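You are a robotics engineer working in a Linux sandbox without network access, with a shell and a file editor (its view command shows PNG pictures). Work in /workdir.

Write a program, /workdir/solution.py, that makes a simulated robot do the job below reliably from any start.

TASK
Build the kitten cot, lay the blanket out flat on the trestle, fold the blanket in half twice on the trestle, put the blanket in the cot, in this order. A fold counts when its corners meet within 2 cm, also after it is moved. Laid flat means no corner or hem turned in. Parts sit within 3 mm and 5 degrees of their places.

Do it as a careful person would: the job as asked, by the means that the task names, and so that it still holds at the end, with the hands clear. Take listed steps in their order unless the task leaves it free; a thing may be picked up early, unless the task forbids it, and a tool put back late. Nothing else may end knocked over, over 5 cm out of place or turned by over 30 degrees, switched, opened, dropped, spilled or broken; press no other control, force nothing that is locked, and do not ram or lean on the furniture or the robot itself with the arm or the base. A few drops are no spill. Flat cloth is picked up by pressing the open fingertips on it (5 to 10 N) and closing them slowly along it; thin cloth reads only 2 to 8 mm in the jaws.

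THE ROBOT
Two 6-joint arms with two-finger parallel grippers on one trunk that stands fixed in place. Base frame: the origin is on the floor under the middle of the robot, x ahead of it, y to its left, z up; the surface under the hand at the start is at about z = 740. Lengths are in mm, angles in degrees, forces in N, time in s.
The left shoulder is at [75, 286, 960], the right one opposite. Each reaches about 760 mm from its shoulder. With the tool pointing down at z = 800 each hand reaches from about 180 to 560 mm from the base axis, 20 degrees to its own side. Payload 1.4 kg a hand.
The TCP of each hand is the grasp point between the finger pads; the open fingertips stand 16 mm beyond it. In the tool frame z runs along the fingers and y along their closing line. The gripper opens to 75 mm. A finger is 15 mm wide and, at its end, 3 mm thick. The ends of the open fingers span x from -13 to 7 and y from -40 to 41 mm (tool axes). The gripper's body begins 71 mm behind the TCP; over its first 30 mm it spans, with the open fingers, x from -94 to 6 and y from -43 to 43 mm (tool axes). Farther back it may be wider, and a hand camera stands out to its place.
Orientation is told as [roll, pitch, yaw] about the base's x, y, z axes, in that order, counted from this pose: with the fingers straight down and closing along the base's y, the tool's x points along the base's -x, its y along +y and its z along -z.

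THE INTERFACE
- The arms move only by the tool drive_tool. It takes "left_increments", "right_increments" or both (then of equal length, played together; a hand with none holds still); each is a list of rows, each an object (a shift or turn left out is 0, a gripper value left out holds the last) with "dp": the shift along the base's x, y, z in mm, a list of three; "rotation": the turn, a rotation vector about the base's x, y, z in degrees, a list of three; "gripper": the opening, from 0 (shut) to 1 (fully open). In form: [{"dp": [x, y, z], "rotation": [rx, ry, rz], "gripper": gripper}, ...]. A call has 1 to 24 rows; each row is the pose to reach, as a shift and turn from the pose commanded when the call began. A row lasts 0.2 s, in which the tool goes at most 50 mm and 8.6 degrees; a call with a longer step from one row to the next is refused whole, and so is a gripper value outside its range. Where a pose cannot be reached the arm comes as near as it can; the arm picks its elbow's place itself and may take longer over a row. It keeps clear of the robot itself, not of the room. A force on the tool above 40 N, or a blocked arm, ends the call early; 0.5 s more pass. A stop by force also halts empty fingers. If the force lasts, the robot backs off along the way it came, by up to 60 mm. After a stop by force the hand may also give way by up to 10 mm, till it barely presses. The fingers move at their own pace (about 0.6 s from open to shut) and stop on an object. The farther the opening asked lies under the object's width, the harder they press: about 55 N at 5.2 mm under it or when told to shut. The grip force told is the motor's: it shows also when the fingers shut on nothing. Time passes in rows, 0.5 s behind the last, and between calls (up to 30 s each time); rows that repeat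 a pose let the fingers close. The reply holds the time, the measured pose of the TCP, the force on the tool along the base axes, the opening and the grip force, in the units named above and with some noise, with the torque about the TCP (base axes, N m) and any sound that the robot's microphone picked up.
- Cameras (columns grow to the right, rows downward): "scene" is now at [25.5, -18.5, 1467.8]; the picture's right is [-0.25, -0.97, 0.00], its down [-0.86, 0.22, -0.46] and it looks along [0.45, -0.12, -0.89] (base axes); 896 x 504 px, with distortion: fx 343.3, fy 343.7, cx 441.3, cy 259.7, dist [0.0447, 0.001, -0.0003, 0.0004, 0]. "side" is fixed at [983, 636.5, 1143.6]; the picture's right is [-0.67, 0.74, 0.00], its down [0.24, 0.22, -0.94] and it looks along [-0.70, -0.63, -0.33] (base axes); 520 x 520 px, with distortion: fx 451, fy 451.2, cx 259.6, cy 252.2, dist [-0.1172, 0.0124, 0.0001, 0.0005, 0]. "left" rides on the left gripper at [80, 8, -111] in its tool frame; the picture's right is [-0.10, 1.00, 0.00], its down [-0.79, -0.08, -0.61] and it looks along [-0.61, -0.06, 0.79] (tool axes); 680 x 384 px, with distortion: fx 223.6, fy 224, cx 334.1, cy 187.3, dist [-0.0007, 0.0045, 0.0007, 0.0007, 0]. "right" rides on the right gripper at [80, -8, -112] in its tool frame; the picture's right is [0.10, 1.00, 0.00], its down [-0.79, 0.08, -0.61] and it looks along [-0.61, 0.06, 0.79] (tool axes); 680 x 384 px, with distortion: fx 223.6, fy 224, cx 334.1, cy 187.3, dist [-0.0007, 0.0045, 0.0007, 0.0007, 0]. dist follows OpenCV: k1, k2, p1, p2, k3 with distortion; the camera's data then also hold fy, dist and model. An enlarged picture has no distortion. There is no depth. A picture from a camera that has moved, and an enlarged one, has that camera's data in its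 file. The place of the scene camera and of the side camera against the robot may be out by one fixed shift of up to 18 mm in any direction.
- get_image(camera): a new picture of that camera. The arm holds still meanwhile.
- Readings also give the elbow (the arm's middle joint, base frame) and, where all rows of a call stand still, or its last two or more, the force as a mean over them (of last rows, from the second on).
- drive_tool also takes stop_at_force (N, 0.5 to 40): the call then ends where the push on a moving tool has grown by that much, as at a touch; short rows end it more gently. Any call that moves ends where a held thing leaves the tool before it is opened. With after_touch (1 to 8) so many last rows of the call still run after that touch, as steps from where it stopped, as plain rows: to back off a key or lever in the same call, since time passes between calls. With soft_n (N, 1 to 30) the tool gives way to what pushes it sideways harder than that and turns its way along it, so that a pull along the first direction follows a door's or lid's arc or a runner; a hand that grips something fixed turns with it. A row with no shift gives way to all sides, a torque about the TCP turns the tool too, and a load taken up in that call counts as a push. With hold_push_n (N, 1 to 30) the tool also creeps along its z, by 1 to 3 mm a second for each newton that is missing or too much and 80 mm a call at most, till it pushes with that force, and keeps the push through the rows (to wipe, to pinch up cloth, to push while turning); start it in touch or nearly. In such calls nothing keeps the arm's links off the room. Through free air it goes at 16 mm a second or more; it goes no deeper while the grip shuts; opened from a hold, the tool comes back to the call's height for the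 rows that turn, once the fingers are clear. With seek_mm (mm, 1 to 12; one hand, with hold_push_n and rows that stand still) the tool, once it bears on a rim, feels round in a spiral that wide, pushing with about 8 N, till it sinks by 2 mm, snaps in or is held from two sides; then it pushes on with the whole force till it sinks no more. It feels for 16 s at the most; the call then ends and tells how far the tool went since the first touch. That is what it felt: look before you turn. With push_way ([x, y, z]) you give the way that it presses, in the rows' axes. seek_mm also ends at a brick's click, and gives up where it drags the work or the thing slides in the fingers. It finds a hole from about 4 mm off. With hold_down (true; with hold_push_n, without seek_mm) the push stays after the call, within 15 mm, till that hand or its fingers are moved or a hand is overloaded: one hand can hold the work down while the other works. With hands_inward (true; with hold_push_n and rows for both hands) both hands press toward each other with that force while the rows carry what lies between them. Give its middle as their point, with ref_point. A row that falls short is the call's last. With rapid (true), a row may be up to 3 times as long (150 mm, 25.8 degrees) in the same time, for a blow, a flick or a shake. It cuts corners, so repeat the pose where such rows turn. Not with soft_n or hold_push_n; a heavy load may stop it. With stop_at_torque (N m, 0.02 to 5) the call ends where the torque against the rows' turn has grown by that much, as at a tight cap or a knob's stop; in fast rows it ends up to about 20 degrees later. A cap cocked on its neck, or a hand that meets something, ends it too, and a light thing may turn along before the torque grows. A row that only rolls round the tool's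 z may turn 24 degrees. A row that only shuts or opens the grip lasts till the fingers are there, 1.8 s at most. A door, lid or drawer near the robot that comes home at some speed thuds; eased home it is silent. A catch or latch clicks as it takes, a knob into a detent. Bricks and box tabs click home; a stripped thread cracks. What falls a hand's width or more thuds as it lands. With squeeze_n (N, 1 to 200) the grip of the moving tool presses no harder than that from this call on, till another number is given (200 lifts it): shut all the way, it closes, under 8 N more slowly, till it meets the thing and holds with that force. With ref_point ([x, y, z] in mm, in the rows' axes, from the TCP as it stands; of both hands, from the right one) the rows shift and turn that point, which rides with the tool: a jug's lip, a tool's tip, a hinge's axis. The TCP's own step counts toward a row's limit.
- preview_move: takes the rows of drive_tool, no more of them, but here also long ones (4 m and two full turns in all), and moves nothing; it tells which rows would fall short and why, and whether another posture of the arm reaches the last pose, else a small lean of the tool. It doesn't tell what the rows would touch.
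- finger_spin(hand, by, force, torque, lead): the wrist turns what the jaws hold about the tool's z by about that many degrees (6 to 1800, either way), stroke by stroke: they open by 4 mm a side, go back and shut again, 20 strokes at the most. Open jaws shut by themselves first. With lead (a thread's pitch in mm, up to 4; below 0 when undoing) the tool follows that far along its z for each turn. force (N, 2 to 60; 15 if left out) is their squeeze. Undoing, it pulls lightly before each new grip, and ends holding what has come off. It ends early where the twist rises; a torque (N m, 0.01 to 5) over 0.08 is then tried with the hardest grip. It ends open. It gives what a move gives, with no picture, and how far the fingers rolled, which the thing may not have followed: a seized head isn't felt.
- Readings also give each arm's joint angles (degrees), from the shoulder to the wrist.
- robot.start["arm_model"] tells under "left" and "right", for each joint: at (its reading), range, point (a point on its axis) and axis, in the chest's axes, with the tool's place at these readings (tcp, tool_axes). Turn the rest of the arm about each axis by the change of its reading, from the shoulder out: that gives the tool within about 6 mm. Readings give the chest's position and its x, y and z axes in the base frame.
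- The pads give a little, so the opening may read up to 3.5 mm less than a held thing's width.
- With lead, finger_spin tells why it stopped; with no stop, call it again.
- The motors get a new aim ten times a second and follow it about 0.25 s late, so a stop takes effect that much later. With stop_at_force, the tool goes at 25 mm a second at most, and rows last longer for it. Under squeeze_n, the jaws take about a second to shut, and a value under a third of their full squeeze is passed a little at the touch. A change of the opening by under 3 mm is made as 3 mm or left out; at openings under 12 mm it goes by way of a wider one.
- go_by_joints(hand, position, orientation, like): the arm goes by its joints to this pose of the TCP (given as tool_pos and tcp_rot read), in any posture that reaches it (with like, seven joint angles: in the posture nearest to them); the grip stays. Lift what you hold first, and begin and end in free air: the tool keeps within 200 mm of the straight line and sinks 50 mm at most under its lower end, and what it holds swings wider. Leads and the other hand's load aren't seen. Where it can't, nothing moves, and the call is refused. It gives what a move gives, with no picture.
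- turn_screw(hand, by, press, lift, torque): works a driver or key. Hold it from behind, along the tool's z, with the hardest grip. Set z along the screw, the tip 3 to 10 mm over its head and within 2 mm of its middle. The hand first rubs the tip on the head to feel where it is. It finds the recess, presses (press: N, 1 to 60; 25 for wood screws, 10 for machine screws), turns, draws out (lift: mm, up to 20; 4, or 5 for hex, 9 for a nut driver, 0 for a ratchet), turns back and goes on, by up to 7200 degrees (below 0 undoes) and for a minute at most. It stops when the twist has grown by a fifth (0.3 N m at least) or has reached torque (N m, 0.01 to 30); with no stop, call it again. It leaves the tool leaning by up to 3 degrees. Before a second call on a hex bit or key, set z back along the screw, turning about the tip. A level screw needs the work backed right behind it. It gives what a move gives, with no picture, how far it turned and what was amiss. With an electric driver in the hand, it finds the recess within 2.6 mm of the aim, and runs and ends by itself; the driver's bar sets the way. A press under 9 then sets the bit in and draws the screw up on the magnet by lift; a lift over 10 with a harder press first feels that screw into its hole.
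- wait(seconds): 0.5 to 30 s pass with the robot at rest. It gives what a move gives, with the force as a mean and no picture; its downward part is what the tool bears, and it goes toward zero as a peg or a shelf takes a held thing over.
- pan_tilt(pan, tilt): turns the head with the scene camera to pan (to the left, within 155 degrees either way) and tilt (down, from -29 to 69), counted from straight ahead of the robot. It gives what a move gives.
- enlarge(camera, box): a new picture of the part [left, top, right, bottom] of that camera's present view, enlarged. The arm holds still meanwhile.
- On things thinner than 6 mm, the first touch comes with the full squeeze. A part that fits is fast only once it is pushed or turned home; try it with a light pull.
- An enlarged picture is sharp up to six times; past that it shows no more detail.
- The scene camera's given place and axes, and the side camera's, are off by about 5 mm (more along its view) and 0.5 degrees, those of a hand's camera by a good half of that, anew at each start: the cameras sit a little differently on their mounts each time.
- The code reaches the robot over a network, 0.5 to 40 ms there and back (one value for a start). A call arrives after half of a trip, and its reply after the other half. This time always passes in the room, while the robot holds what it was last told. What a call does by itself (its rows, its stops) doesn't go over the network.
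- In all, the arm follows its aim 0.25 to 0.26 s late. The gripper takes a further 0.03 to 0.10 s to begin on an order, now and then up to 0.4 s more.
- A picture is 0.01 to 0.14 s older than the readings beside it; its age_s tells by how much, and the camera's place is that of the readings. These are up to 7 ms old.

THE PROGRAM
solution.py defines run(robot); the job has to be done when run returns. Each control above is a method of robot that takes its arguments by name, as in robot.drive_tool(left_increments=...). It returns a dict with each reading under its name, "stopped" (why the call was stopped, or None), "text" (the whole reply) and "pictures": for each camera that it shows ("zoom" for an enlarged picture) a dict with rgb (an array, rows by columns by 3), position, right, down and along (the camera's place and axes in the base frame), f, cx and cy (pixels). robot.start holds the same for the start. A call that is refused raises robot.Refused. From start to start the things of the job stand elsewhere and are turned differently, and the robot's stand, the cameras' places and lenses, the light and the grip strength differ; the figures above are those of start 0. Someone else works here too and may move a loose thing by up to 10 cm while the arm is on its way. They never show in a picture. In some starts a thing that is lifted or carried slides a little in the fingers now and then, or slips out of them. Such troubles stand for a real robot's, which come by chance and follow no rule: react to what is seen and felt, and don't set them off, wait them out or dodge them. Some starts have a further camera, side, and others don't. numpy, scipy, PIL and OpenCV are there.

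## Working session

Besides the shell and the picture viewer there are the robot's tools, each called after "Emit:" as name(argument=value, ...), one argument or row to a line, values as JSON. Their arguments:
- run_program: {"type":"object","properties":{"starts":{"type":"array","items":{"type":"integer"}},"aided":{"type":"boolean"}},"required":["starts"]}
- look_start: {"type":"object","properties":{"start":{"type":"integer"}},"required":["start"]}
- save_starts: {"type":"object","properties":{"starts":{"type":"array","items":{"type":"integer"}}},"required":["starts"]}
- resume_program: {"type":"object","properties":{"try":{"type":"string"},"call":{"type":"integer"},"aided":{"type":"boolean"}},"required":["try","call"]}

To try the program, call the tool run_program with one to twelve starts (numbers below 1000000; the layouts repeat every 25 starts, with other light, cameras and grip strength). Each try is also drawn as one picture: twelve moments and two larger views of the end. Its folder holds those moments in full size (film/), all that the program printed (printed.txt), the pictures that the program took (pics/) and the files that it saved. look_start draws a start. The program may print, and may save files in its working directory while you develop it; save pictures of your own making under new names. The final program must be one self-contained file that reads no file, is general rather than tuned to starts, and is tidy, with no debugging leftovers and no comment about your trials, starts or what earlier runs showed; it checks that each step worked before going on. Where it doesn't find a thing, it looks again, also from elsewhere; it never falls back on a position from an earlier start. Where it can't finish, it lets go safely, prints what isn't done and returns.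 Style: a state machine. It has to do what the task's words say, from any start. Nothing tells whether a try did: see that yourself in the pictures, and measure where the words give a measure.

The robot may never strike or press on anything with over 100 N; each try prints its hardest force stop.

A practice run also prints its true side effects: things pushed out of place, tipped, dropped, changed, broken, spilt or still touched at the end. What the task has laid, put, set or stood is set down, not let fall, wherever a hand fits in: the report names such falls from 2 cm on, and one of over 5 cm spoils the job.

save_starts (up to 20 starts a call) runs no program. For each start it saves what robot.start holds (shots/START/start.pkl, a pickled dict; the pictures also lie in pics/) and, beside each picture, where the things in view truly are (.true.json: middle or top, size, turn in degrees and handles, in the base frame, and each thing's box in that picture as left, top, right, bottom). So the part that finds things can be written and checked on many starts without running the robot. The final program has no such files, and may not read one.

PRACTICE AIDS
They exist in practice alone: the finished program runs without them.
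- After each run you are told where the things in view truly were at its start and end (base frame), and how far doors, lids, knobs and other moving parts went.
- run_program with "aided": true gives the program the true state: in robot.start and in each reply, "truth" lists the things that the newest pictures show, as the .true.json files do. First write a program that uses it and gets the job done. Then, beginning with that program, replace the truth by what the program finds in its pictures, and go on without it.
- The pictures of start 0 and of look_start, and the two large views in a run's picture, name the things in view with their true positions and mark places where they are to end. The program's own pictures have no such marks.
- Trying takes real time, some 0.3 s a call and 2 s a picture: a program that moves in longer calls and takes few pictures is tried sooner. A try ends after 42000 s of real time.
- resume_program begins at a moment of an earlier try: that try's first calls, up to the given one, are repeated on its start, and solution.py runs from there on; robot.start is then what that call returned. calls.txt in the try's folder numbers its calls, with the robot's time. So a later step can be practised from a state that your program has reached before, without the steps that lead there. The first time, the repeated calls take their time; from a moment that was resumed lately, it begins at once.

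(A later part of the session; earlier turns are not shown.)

```bash
cd /workdir && cat src/j_job.py; cat dev/lib.py; cat dev/sol_batch.py
```

```text
# ---------------------------------------------------------------- the job

class State(enum.Enum):
    """The steps of the job in their order, each with the number of times that it may be begun."""

    SURVEY = "find the things", 3
    FETCH_BOARD = "take the boards from the rack", 10
    PASS_BOARD = "pass the boards from hand to hand", 16
    INSERT_BOARD = "slide the boards into the cot's posts", 10
    CHECK_BOARD = "check that the boards are seated", 10
    MAKE_ROOM = "make room for the blanket", 5
    SPREAD = "lay the blanket out flat", 12
    FOLD_ONCE = "fold the blanket in half", 8
    FOLD_TWICE = "fold the blanket in half again", 8
    DRAW_COT_NEAR = "draw the cot up to the blanket", 8
    TUCK_IN = "put the blanket in the cot", 6
    TIDY_UP = "slide the cot and the rack back", 4
    INSPECT = "check how the blanket lies", 40
    WITHDRAW = "take the hands clear", 3
    DONE = "", 0

    def __init__(self, task, attempts):
        self.task, self.attempts = task, attempts


# How a step needs the blanket to lie: its size, and how far the sides and the corners may be from that.
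NEEDS = {State.FOLD_ONCE: ((392, 515), 14, 13), State.FOLD_TWICE: ((200, 525), 30, 30),
         State.DRAW_COT_NEAR: ((205, 265), 40, 35), State.TUCK_IN: ((205, 265), 40, 35)}


class Job:
    """The state machine: each state has a method that does its step, checks it and names the next state."""

    def __init__(self, robot):
        self.rig = Rig(robot)
        self.scene = Scene(self.rig)
        self.builder, self.cloth = Builder(self.rig, self.scene), Cloth(self.rig, self.scene)
        self.spreader, self.folder = Spreader(self.cloth), Folder(self.cloth)
        self.begun, self.setbacks = dict.fromkeys(State, 0), dict.fromkeys(State, 0)
        self.homes = self.outline = self.due = None

    def run(self, state=State.SURVEY):
        while self.begun[state] < state.attempts:
            self.begun[state] += 1
            trace("STATE", state.name, job=(self, state))
            try:
                following = getattr(self, state.name.lower())()
                self.setbacks[state], state = 0, following
            except Exception as trouble:
                print("Could not %s: %s." % (state.task, trouble))
                trace("", why(trouble), quiet=True)
                self.setbacks[state] += 1
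                state = self.recover(state)
        if state is not State.DONE:
            self.give_up(state)

    def recover(self, state):
        """Gets the hands into a safe state after a setback, and names the state to go on from."""
        if state in (State.FETCH_BOARD, State.PASS_BOARD, State.INSERT_BOARD):
            self.builder.back_off()
            return State.PASS_BOARD if self.builder.holder else State.CHECK_BOARD if self.builder.placed else State.FETCH_BOARD
        if state in (State.MAKE_ROOM, State.DRAW_COT_NEAR, State.TIDY_UP):
            self.builder.back_off()
        if state in (State.SPREAD, State.FOLD_ONCE, State.FOLD_TWICE, State.TUCK_IN):
            self.cloth.put_down()
            return State.INSPECT
        return state

    def give_up(self, state):
            if self.builder.holder:
                self.builder.put_back(self.board())
            self.scene.rest(which=2)
        steps = list(State)
        print("Not done: %s." % "; ".join(step.task for step in steps[steps.index(state):-1]))

    def board(self):
        return next(name for name in BOARDS if name not in self.scene.seated)

    def survey(self):
        self.scene.survey()
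        self.homes = {name: getattr(self.scene, name) for name in ("cot", "rack", "leaflet")}
        return State.FETCH_BOARD

    def fetch_board(self):
        scene, name = self.scene, self.board()
        if self.setbacks[State.FETCH_BOARD]:
            scene.rest(which=2)
            scene.find_cot()
            self.rig.look()
            scene.seek_rack([other for other in BOARDS if other not in scene.seated])
        self.builder.bring_within_reach(name)
        self.builder.fetch(name)
        return State.PASS_BOARD

    def pass_board(self):
        if self.builder.can_insert(self.board()):
            return State.INSERT_BOARD
        self.builder.pass_on(self.board())
        return State.PASS_BOARD

    def insert_board(self):
        self.builder.insert(self.board())
        return State.CHECK_BOARD

    def check_board(self):
        self.builder.check_seat(self.board())
        return State.FETCH_BOARD if len(self.scene.seated) < len(BOARDS) else State.MAKE_ROOM

    def make_room(self):
        """Slides the rack, the leaflet and the cot aside as far as the flat blanket needs it."""
        scene, cloth = self.scene, self.cloth
        aside = shift(-100 * scene.table[:3, 1]) @ self.homes["cot"]
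        scene.find_cot()
        cloth.choose_spot(cot=aside, rack=None, leaflet=nudge(self.homes["leaflet"], scene.table)[1])
        spot = Boxes([(cloth.spot, np.r_[HEM - 500 * EZ, HEM + 500 * EZ])])

        def crowded(cot):
            return max(min(45, spot.distance(apply(aside, COT_RIM)).min()) - spot.distance(apply(cot, COT_RIM)).min(), 0)

        if spot.distance(apply(scene.rack, RACK)).min() < 70 and self.setbacks[State.MAKE_ROOM] < 2:
            scene.find_empty_rack()
            places = np.concatenate([frame(turn(EZ, yaw) @ scene.rack[:3, :3], scene.places(15, 40)) for yaw in range(-30, 31, 15)])
            points = apply(places, RACK)
            costs = (np.maximum(120 - spot.distance(points).min(1), 0) + astray(places, scene.rack, RACK) / 4
                     + 1e3 * ~(scene.on_table(points, 10) & (scene.room(points, rack=None) > 40) & (points[..., 0] > 230)).all(1))
            self.builder.slide_rack(places[np.argsort(costs)[:200]])
        if spot.distance(apply(scene.leaflet, FOOT_LINE)).min() < 40 and astray(scene.leaflet, self.homes["leaflet"], FOOT_LINE) < 10:
            self.builder.nudge_leaflet()
        for allowed in (8, 12, 20):
            if crowded(scene.cot) > allowed and self.setbacks[State.MAKE_ROOM] < 3:
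                self.builder.drag_cot(lambda cot: crowded(cot) / 5 + astray(cot, self.homes["cot"]) / 60, 4000, 160)
        cloth.choose_spot()
        return State.INSPECT

    def inspect(self):
        """Goes on to the step that is due if the blanket lies as that step needs it, or else lays it out anew."""
        self.outline, state = self.cloth.look(), self.due
        if state in NEEDS and self.setbacks[state] < 2:
            size, *allowed = NEEDS[state]
            if np.less(misfit(self.outline, self.cloth.way(), size), allowed).all():
                return state
        self.setbacks.update(dict.fromkeys(NEEDS, 0))
        return State.SPREAD

    def shape(self):
        return self.outline, rectangle(self.outline, self.cloth.way())

    def spread(self):
        self.due = State.FOLD_ONCE
        self.spreader.spread(self.outline, self.setbacks[State.SPREAD] % 3 == 2)
        return State.INSPECT

    def fold_once(self):
        self.folder.fold_once(*self.shape())
        self.due = State.FOLD_TWICE
        return State.INSPECT

    def fold_twice(self):
        self.folder.fold_twice(*self.shape())
        self.due = State.DRAW_COT_NEAR
        return State.INSPECT

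    def draw_cot_near(self):
        """Slides the cot to where both hands reach into it."""
        scene, transfer = self.scene, Transfer(*self.shape())
        scene.find_cot()
        places = np.concatenate([frame(turn(EZ, yaw) @ self.homes["cot"][:3, :3], scene.places(10, 150)) for yaw in range(-10, 11, 10)])
        places = places[np.abs(norm(places[:, :3, 3] - self.outline.points.mean(0)) - 330) < 60]
        places = places[self.builder.free_for_cot(places, 30)]
        self.builder.steer_cot(min(places, key=lambda cot: transfer.strain(cot) + astray(cot, scene.cot) / 100), 22)
        self.due = State.TUCK_IN
        return State.INSPECT

    def tuck_in(self):
        self.folder.tuck_in(*self.shape())
        return State.TIDY_UP

    def tidy_up(self):
        scene, homes = self.scene, self.homes
        scene.heap = None
        scene.find_cot()
        self.builder.steer_cot(homes["cot"], 25)
        for allowed in (20, 30):
            if astray(scene.rack, homes["rack"], RACK) > allowed:
                scene.find_empty_rack()
                self.builder.slide_rack([homes["rack"]])
        return State.WITHDRAW

    def withdraw(self):
        self.scene.rest(which=2)
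        return State.DONE


def run(robot):
    Job(robot).run()
import glob,json,os,sys,pickle,time
for _f in sorted(glob.glob('/workdir/src/*.py')):
    exec(compile(open(_f).read(),_f,'exec'))
from PIL import Image
np.set_printoptions(precision=1,suppress=True,linewidth=170)
def load(path):
    d=json.load(open(path[:-4]+'.json')); d['rgb']=np.array(Image.open(path).convert('RGB'))
    p=Picture(d); p.path=path; return p
def save(path,img): Image.fromarray(np.asarray(img).astype(np.uint8)).save(path)
def mosaic(imgs,cols,path='/tmp/m.png',w=None):
    imgs=[np.dstack([i]*3) if i.ndim==2 else i for i in imgs]
    if w: imgs=[cv2.resize(i,(w,int(i.shape[0]*w/i.shape[1])),interpolation=cv2.INTER_AREA) for i in imgs]
    h=max(i.shape[0] for i in imgs);w=max(i.shape[1] for i in imgs);rows=-(-len(imgs)//cols)
    m=np.zeros((h*rows,w*cols,3),np.uint8)
    for k,i in enumerate(imgs): m[h*(k//cols):h*(k//cols)+i.shape[0],w*(k%cols):w*(k%cols)+i.shape[1]]=i
    save(path,m)
def label(img,t,at=(4,14)):
    cv2.putText(img,str(t),at,0,0.5,(0,0,0),3);cv2.putText(img,str(t),at,0,0.5,(255,255,0),1);return img
def truth(s):
    d={}
    for s2 in (s%25,s%25+25):
        for f in glob.glob(f'/workdir/shots/{s2}/pics/*.true.json'):
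            for o in json.load(open(f))['things']: d[o['name']]=o
    return d
import re
def start_no(): return int(re.search(r'start(\d+)',os.getcwd()).group(1))
def log(*a):
    with open('log.txt','a') as f: print(*a,file=f)
class Spy:
    """dev wrapper: logs every call and keeps truth"""
    def __init__(s,robot):
        s._r=robot; s.start=robot.start; s.Refused=robot.Refused; s.T={o['name']:o for o in robot.start.get('truth',[])}; s.n=0; s.t0=time.time()
        s.f=open('calls.pkl','wb'); SPY[0]=s; s.t=0; pickle.dump(robot.start,open('start.pkl','wb')); open('src.txt','w').write(''.join(open(f).read() for f in sorted(glob.glob('/workdir/src/*.py'))))
    def __getattr__(s,name):
        def call(**k):
            r=getattr(s._r,name)(**k); s.n+=1; s.t=r.get('t',s.t)
            s.T.update({o['name']:o for o in r.get('truth',[])})
            pickle.dump((s.n,name,k,{a:b for a,b in r.items() if a!='pictures'},time.time()-s.t0),s.f); s.f.flush()
            extra=[l for l in r['text'].split('\n') if not re.match(r'(t:|left_|right_|chest|head pan|taken|\S+ joints allow|[\d.]+ times|stops so far)',l)]
            if extra or r['stopped']: log('   #',s.n,name,r.get('t'),extra)
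            return r
        return call
def box(c,size,yaw=0):
    return np.array([np.array(c)+turn(EZ,yaw)@(np.array(s)*size/2) for s in itertools.product((-1,1),repeat=3)])
def calls(d):
    out=[];f=open(d+'/calls.pkl','rb')
    try:
        while True: out.append(pickle.load(f))
    except Exception: return out
def pic(d):
    p=Picture.__new__(Picture); p.__dict__=dict(d); p.rgb=p.rgb.astype(np.float32); return p
def draw(p,parts,pose,img=None,col=(255,255,0),covers=()):
    img=u8(p) if img is None else img
    for u in outline(p,parts,pose,covers)[1]: cv2.circle(img,tuple((u*16).astype(int)),12,col,-1,cv2.LINE_AA,4)
    return img

def u8(p): return np.clip(p.rgb,0,255).astype(np.uint8)
SPY=[None]; _k=[0]
def fmt(x):
    if isinstance(x,(float,np.floating)): return f'{x:.2f}'
    return str(x)
def trace(*a,show=None,img=None,outline=None,hands=(),board=None,pose=None,keep=None,quiet=False,grips=None,stage=None,job=None,peek=None,tuck=None,flap=None):
    s=SPY[0]
    if quiet: return
    if s is None: print(*map(fmt,a)); return
    tag=''
    if keep is not None and KEEP[0]:
        pk=lambda p: {**p.__dict__,'rgb':u8(p)}
        pickle.dump(([pk(p) for p in keep[0]],*keep[1:],dict(s.T)),open(f'k{s.n:03d}.pkl','wb'))
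    if board and s.T:
        if pose is None: s.get_image(camera='scene')
        if board in s.T:
            o=s.T[board]; c=s.T['kitten cot'] if 'kitten cot' in s.T else s.T['cot']; C=frame(turn(EZ,c['yaw']),at_height(c.get('centre',c.get('top')),740)); mid=(0,0,o['size'][2]/2)
            t=apply(inverse(C),o['centre'])
            if pose is None: a+=('TRUE',t-apply(SEATS[board],mid),wrap(o['yaw']-c['yaw']),o['tilt'])
            else: a+=('ERR',apply(pose,mid)-t,wrap(heading(pose[:3,0])-o['yaw']+c['yaw']))
    if outline is not None:
        img=show_outline(outline,s.T); pickle.dump((s.n,outline.points,s.T.get('blanket')),open(f'o{s.n:03d}.pkl','wb'))
    if stage:
        c,f=stage; p=c.rig.close_up(np.array([e+turn(EZ,f.way)@v for e in f.ends.values() for v in block((50,-f.length/2-50),(-40,40),[0])]),0); C=np.array(s.T['blanket']['own_corners'],float)-c.off; A=turn(EZ,f.way); tips={h:tip(c.rig.pose(h)) for h in HANDS}
        pickle.dump(({**p.__dict__,'rgb':u8(p)},C,f,tips,{h:c.rig.joints(h) for h in HANDS}),open(f's{s.n:03d}.pkl','wb')); i=lambda v:np.round(v).astype(int).tolist()
        for h in HANDS:
            near=C[np.abs((C-f.ends[h])@A[:,1])<90]; near=near[np.argsort(near[:,2])]
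            a+=(h[0],'tip',i((tips[h]-f.ends[h])@A),'off',i((tips[h]-tip(c.rig.goal[h]))@A),'z',c.rig.goal[h][:3,2]@A,'C',i((near-f.ends[h])@A))
        img=cv2.resize(u8(p),(p.size[0]*400//p.size[1],400),interpolation=cv2.INTER_AREA)
    if job:
        j,st=job; c=j.cloth; tag={'FOLD_ONCE':'FLAT','FOLD_TWICE':'1','DRAW_COT_NEAR':'2','TIDY_UP':'COT','WITHDRAW':'COT'}.get(st.name)
        if tag and not j.setbacks[st]:
            try: fold_state(c,c.look() if tag=='COT' else j.outline,tag)
            except Exception as e: why(e)
        tag=''; checkpoint(j.rig,j,st)
        if st.name in HALT or s.t>CAP[0] and st.name in('SPREAD','PASS_BOARD','FETCH_BOARD'): raise SystemError('halt')
    if peek and PEEK:
        c,nips=peek; rig=c.rig
        while rig.queue: rig._send({})
        h=PEEK[0]; n=nips[h]; PEEK[1].append(np.concatenate([cv2.resize(u8(rig.close_up(n.point+block((-45,55),(-65,65),[15]),0)),(360,280),interpolation=cv2.INTER_AREA),cv2.resize(np.asarray(s.enlarge(camera=h,box=[250,130,430,270])['pictures']['zoom']['rgb']).astype(np.uint8),(360,280))])); C=np.array(s.T['blanket']['own_corners'],float)[c.ids][[1,0,3,2]]; A=turn(EZ,n.closing)
        a=(a[0],rig.gap(h),'tips',((apply(rig.pose(h),TIP+np.outer((-.5,.5),EY)*rig.gap(h))-n.point)@A).round().astype(int).tolist(),'C',((C-n.point)@A).astype(int).tolist())
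    if flap:
        f,h,o,hold=flap; A=turn(EZ,f.way); L=(o.points-hold)@A; sd=f.sides[h]; bare=sample(colour_masks(o.picture)['green'].astype(np.float32),o.picture.pixels(o.points+6*o.outward))>.5; ok=bare&(o.outward@A[:,1]*sd>.8)
        a+=('tip',((hold-f.starts[h])@A).round().astype(int).tolist(),'hem',[int(np.median(L[m,1])*sd) if m.any() else None for r in (50,90,130) for m in [ok&(abs(L[:,0]-r)<15)]])
    if tuck:
        c=tuck; at=(tip(c.rig.pose('left'))+tip(c.rig.pose('right')))/2; at=at_height(at,(at[2]+760)/2); img=cv2.resize(u8(c.rig.close_up(at+block((-190,190),(-190,190),[0]),0)),(460,400),interpolation=cv2.INTER_AREA)
        if 'side' in s.start['pictures'] and VERBOSE[0]: img=np.concatenate([img,side_view(at,230,200,(460,400))])
        C=np.array(s.T['blanket']['own_corners'],float)[c.ids][[1,0,3,2]]; a+=((C-at_height(C[0],740)).astype(int).tolist(),'max',int(max(norm((p-q)[:2]) for p in C for q in C)),'span',c.span(),norm(tip(c.rig.goal['left'])-tip(c.rig.goal['right'])),[c.rig.gap(h) for h in HANDS])
    if grips:
        rig,nips=grips; ims=[cv2.resize(np.asarray(s.enlarge(camera=h,box=[250,130,430,270])['pictures']['zoom']['rgb']).astype(np.uint8),(360,280)) for h in nips]; img=np.concatenate(ims,1)
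        if 'blanket' in s.T:
            C=np.array(s.T['blanket']['own_corners'])
            for h,n in nips.items():
                d=C-tip(rig.pose(h)); d=d[np.argsort(norm(d))]; d=d[norm(d)<max(norm(d[0])+1,70)]; a+=('CORNER',(d@turn(EZ,n.closing+180*(n.back<0))).astype(int).tolist())
    if hands and VERBOSE[0]:
        ims=[np.asarray(s.get_image(camera=h)['pictures'][h]['rgb']).astype(np.uint8) for h in hands if h in s.start['pictures']]
        ims=[cv2.resize(i[120:384,190:490],(575,506),interpolation=cv2.INTER_CUBIC) if i.shape[0]==384 else cv2.resize(i,(506,506)) if i.shape[0]==520 else cv2.resize(i[:,150:750],(600,506)) for i in ims]
        img=np.concatenate(ims,1)
    if (outline is not None or hands) and 'blanket' in s.T: a=a+('TRUE',np.array(s.T['blanket']['own_corners']).astype(int).tolist(),s.T['blanket'].get('lies_open'))
    if show is not None or img is not None:
        _k[0]+=1; tag=f'd{_k[0]:03d}_{a[0]}.jpg'.replace(' ','_'); Image.fromarray(draw(*show) if img is None else img).save(tag,quality=88)
    log(f'[{s.n} t={s.t} r={time.time()-s.t0:.0f}]',*map(fmt,a),tag)
def show_outline(o,T=None,marks=()):
    p=o.picture; im=u8(p)
    for u in p.pixels(o.points[::2]): cv2.circle(im,tuple((u*16).astype(int)),10,(255,255,0),-1,cv2.LINE_AA,4)
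    for t in o.tips():
        u=p.pixels(t.point); cv2.circle(im,tuple(u.astype(int)),5,(0,255,255),1); label(im,f'{t.score:.2f}',tuple(p.pixels(t.point-22*toward(t.inward)).astype(int)-(14,-4)))
    if T is not None and 'blanket' in T:
        for i,c in enumerate(T['blanket']['own_corners']):
            u=p.pixels(c).astype(int); cv2.drawMarker(im,tuple(u),(255,255,255),cv2.MARKER_CROSS,12,1); cv2.putText(im,str(i),tuple(u+(5,-5)),0,0.7,(255,255,255),2)
    for m in marks: cv2.drawMarker(im,tuple(p.pixels(m).astype(int)),(0,0,255),cv2.MARKER_TILTED_CROSS,10,2)
    return im

VERBOSE=[True]; KEEP=[False]
import traceback
def guard(f):
    def run(robot):
        try: f(Spy(robot))
        except Exception as e:
            tb=traceback.extract_tb(e.__traceback__); log('EXC',repr(e)[:300],[(t.name,t.lineno) for t in tb[1:]])
    return run
class Ideal:
    """offline robot: goes exactly where told"""
    class Refused(Exception): pass
    def __init__(s,pan=-4):
        s.P={h:rest_pose(h,2) for h in HANDS}; s.G={h:75. for h in HANDS}; s.t=0; s.rows=[]
        a=turn(EZ,pan)@turn(EY,55)
        s.start=s.r(); s.start['pictures']={'scene':dict(rgb=np.zeros((504,896,3)),position=[27,-3,1468],right=-a[:,1],down=-a[:,2],along=a[:,0],f=343,cx=448,cy=252)}
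        for h in HANDS:
            R=s.P[h][:3,:3]; sd=SIDE[h]; s.start['pictures'][h]=dict(rgb=np.zeros((384,680,3)),position=apply(s.P[h],(80,8*sd,-111)),right=R@[-.1*sd,1,0],down=R@[-.79,-.08*sd,-.61],along=R@[-.61,-.06*sd,.79],f=224,cx=340,cy=192)
    def r(s):
        d={'stopped':None,'t':s.t,'text':''}
        for h in HANDS:
            d[h+'_tool_pos']=s.P[h][:3,3].copy(); d[h+'_tcp_rot']=Rotation.from_matrix(s.P[h][:3,:3]@DOWN).as_euler('xyz',True); d[h+'_finger_gap']=max(s.G[h],8); d[h+'_contact_force']=[0,0,0]
        return d
    def drive_tool(s,**k):
        for h in HANDS:
            if h+'_increments' in k:
                rows=k[h+'_increments']; P=s.P[h]; n=len(rows)
                for row in rows:
                    s.P[h]=frame(turn(row.get('rotation',[0,0,0]))@P[:3,:3],P[:3,3]+row['dp']); s.G[h]=row.get('gripper',s.G[h]/75)*75; s.rows.append((h,s.P[h]))
        s.t+=0.2*n+0.5
        return s.r()
def offline(s):
    L=pickle.load(open('/workdir/dev/layouts.pkl','rb'))[s]
    g=Rig(Ideal(heading(L['table'][:3,0])-4)); sc=Scene(g)
    sc.table,sc.table_size,sc.cot,sc.rack,sc.leaflet=L['table'],np.array([740.,1380]),L['cot'],L['rack'],L['leaflet']
    sc.boards={n:sc.rack@RACK_SLOT[n] for n in BOARDS}; sc.expect_blanket(truth(s)['blanket']['corners'])
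    return g,sc
def sub(f,a,b):
    f='/workdir/src/'+[x for x in os.listdir('/workdir/src') if x.startswith(f)][0]; s=open(f).read(); assert s.count(a)==1,(f,s.count(a),a); open(f,'w').write(s.replace(a,b))
def prepared(robot):
    """dev: survey, cached per start number"""
    g=Rig(robot); sc=Scene(g); f=f'/workdir/dev/cache/{start_no()}.pkl'
    if os.path.exists(f):
        d=pickle.load(open(f,'rb')); sc.__dict__.update(d['scene']); g.gains,g.correction=d['gains'],d['correction']
        for h in HANDS: g.calibration[h]=Calibration(h,d['cal'][h]); g.goal[h]=g.pose(h)
        g.reading=robot.pan_tilt(pan=d['pan'],tilt=55); sc.rest(which=2); g.look()
    else:
        sc.survey(); pan=[c[2]['pan'] for c in calls('.') if c[1]=='pan_tilt'][-1]
        pickle.dump(dict(scene={k:v for k,v in sc.__dict__.items() if k!='rig'},gains=g.gains,correction=g.correction,cal={h:g.calibration[h].values for h in HANDS},pan=pan),open(f,'wb'))
    return g,sc
def cut(f,a,b,new):
    f='/workdir/src/'+[x for x in os.listdir('/workdir/src') if x.startswith(f)][0]; s=open(f).read(); i=s.index(a); j=s.index(b,i) if b else len(s); open(f,'w').write(s[:i]+new+s[j:])

class Replay:
    """feeds a recorded try back to the program"""
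    class Refused(Exception): pass
    def __init__(s,d,start):
        s.C=calls(d); s.files=sorted(f for f in glob.glob(d+'/pics/*.png') if not os.path.basename(f).startswith('000')); s.n=0; s.T={}
        s.files.sort(key=lambda f:int(os.path.basename(f).split('_')[0]))
        f=d+'/start.pkl'
        s.start=pickle.load(open(f if os.path.exists(f) else f'/workdir/shots/{start}/start.pkl','rb'))
    def __getattr__(s,name):
        def call(**k):
            if s.n>=len(s.C): raise EOFError
            c=s.C[s.n]; s.n+=1; assert c[1]==name,(s.n,c[1],name)
            r=dict(c[3]); s.T.update({o['name']:o for o in r.get('truth',[])})
            if name in ('enlarge','get_image'):
                f=s.files.pop(0); d=json.load(open(f[:-4]+'.json')); d['rgb']=np.array(Image.open(f).convert('RGB'))
                r['pictures']={'zoom' if name=='enlarge' else k['camera']:d}
            return r
        return call
def checkpoint(g,*objs):
    r=g.robot; g.robot=None; rd=g.reading; g.reading={a:b for a,b in rd.items() if a!='pictures'}
    pickle.dump((g,)+objs,open(f'cp{r.n}.pkl','wb')); g.robot=r; log('checkpoint',r.n)
def restore(robot,path):
    o=pickle.load(open(path,'rb')); o[0].robot=robot; robot.start['pictures']={'scene':0,'left':0,'right':0,**pickle.load(open(os.path.dirname(path)+'/start.pkl','rb'))['pictures']}; return o

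def why(e): log('TROUBLE',str(e)[:150],[(t.name,t.lineno) for t in traceback.extract_tb(e.__traceback__)[1:]])

VARY={}; _rng=np.random.default_rng(os.getpid())
def vary():
    for k,v in VARY.items(): P[k]=v[_rng.integers(len(v))]
def film(c,hand='right'):
    t=tip(c.rig.pose(hand)); m=(t+at_height(SPY[0].T['blanket']['centre'] if t[2]>1100 and t[1]>-250 else c.scene.cot[:3,3],770))/2
    p=c.rig.close_up(m+block((-190,190),(-190,190),[0]),0); return cv2.resize(u8(p),(p.size[0]*270//p.size[1],270),interpolation=cv2.INTER_AREA)

HALT=[]; PEEK=[]; CAP=[1e9]
def side_view(at,w=170,h=80,size=(640,300)):
    s=SPY[0]; p=Picture(pickle.load(open(f'/workdir/shots/{start_no()}/start.pkl','rb'))['pictures']['side']); u=p.pixels(at); k=np.array([w,h])*p.focal[0]/norm(p.eye-at)
    return cv2.resize(np.asarray(s.enlarge(camera='side',box=[int(v) for v in np.clip(np.r_[u-k,u+k],0,520)])['pictures']['zoom']['rgb']).astype(np.uint8),size,interpolation=cv2.INTER_AREA)
def sheet(ims,cols=3):
    ims=ims+[ims[0]*0]*(-len(ims)%cols); trace('scoop',img=np.concatenate([np.concatenate(ims[i:i+cols],1) for i in range(0,len(ims),cols)],0))
def pop():
    L=open('/workdir/dev/queue.txt').read().strip().split('\n'); open('/workdir/dev/queue.txt','w').write('\n'.join(L[1:])); log('BEGIN',time.ctime(),L[0]); return L[0]
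def fold_state(c,o,tag):
    """offsets from the bottom corner: along the long side outward, across outward, height"""
    C=np.array(SPY[0].T['blanket']['own_corners'],float); way=c.way() if tag!='COT' else heading(c.scene.cot[:3,1]); R=rectangle(o,way); sides=norm(np.roll(R,-1,0)-R).astype(int)
    u=unit(R[1]+R[0]-R[2]-R[3]); A=np.array([u,np.cross(EZ,u),EZ]).T; rel=lambda i,j:((C[c.ids[i]]-at_height(C[c.ids[j]],740))@A).round().astype(int).tolist()
    if tag=='FLAT': c.ids=[int(np.argmin(norm(C-r))) for r in R]; D=(C[c.ids]-R)[:,:2]; c.off=np.r_[np.median(D,0),0]; log('FOLD0',sides,norm(D-np.median(D,0)).astype(int),C[c.ids,2].astype(int)-740,SPY[0].T['blanket']['lies_open']); return R
    if tag=='1': log('FOLD1',sides,'A',rel(3,2),'B',rel(0,1))
    else: log('FOLD'+tag,sides,rel(0,1),rel(3,1),rel(2,1),'max',int(max(norm((a-b)[:2]) for a in C for b in C)))
    ps=[c.rig.close_up(R[k]+block((-75,45),(-60,60),[10])+(0,15*s,0),0) for k,s in ((1,1),(2,-1))[:1+(tag=='1')]] if tag!='COT' else [c.rig.close_up(C.mean(0)+block((-60,60),(-60,60),[0]),0)]
    pickle.dump((tag,[{**p.__dict__,'rgb':u8(p)} for p in [o.picture]+ps],R,C[c.ids]),open(f'z{SPY[0].n:03d}.pkl','wb')); trace('zoom',img=np.concatenate([cv2.resize(u8(p),(500,500),interpolation=cv2.INTER_AREA) for p in ps],1))
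    return R
def whole(robot,first='FETCH_BOARD'):
    g,sc=prepared(robot); j=Job(robot); j.rig,j.scene,j.homes=g,sc,dict(cot=sc.cot,rack=sc.rack,leaflet=sc.leaflet); j.builder,j.cloth=Builder(g,sc),Cloth(g,sc); j.spreader,j.folder=Spreader(j.cloth),Folder(j.cloth)
    if first=='MAKE_ROOM': no_build()
    j.run(State[first]); return j
def again(robot,run,call):
    g,j,st=restore(robot,f'/workdir/runs/{run}_start{start_no()}/cp{call}.pkl'); j.begun[st]-=1; return j,st
class _Old(pickle.Unpickler):
    def find_class(s,m,n): return (lambda v:next(x for x in State if x.task==v[0])) if n=='State' else super().find_class(m,n)
def again(robot,run,call):
    d=f'/workdir/runs/{run}_start{start_no()}'; g,j,st=_Old(open(f'{d}/cp{call}.pkl','rb')).load(); g.robot=robot; robot.t=g.reading['t']; robot.n=call; open('start.pkl','wb').write(open(d+'/start.pkl','rb').read())
    robot.start['pictures']={'scene':0,'left':0,'right':0,**pickle.load(open(d+'/start.pkl','rb'))['pictures']}
    j.begun={**dict.fromkeys(State,0),**j.begun}; j.setbacks={**dict.fromkeys(State,0),**j.setbacks}; j.begun[st]-=1
    if not isinstance(j.setbacks,dict): j.setbacks=dict.fromkeys(State,0); j.due=st; j.spreader.shortfall=15.
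    return j,st
def try_tuck(robot,run,call,see=True,whole=False,**k):
    j,st=again(robot,run,call); [(Q if a in Q and not a.startswith('P') else P).update({a.lstrip('P'):b}) for a,b in k.items()]; c=j.cloth
    if see: PEEK[:]=['right',[]]
    if not whole:
        def stop(*a,**k): raise SystemError('halt')
        c.carry=stop
    try: j.tuck_in(); j.scene.rest(which=2); fold_state(c,c.look(),'COT')
    finally:
        if see: sheet(PEEK[1],5)

def no_build():
    global RIBS,RIB_GRASPS
    RIBS,RIB_GRASPS=12.,RACK_SLOT['footboard']@shift(0,0,50)@frame(turn(EX,12))@plate_grasps([0],[0],range(-50,51,10))@shift(-TIP)
    def f(sc): sc.boards={n:sc.rack@RACK_SLOT[n] for n in BOARDS}
    Scene.find_empty_rack=f
def shots(d):
    """call number -> (picture file, last arm reading, truth)"""
    files=sorted((f for f in glob.glob(d+'/pics/*.png') if not os.path.basename(f).startswith('000')),key=lambda f:int(os.path.basename(f).split('_')[0])); out={}; rd=None; T={}
    for c in calls(d):
        T={**T,**{o['name']:o for o in c[3].get('truth',[])}}
        if 'left_tool_pos' in c[3]: rd=c[3]
        if c[1] in('enlarge','get_image'): out[c[0]]=(files.pop(0),rd,T,c[2]['camera'])
    return out
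def job_at(d,call):
    n=max(k for k in (int(re.search(r'cp(\d+)',f)[1]) for f in glob.glob(d+'/cp*.pkl')) if k<=call); return _Old(open(f'{d}/cp{n}.pkl','rb')).load()[1]
class Still:
    """hands out recorded pictures"""
    def __init__(s,S,zoom=None,scene=None): s.S,s.z,s.s=S,zoom,scene
    def _p(s,n):
        f=s.S[n][0]; d=json.load(open(f[:-4]+'.json')); d['rgb']=np.array(Image.open(f).convert('RGB')); return d
    def enlarge(s,**k): return {'pictures':{'zoom':s._p(s.z)}}
    def get_image(s,**k): return {'pictures':{'scene':s._p(s.s)}}
import sys; sys.path.insert(0,'/workdir/dev')
from lib import *
@guard
def run(robot):
    full=start_no() in (0,4); VERBOSE[0]=False; CAP[0]=560 if full else 280; whole(robot,'FETCH_BOARD' if full else 'MAKE_ROOM'); log('END')
```

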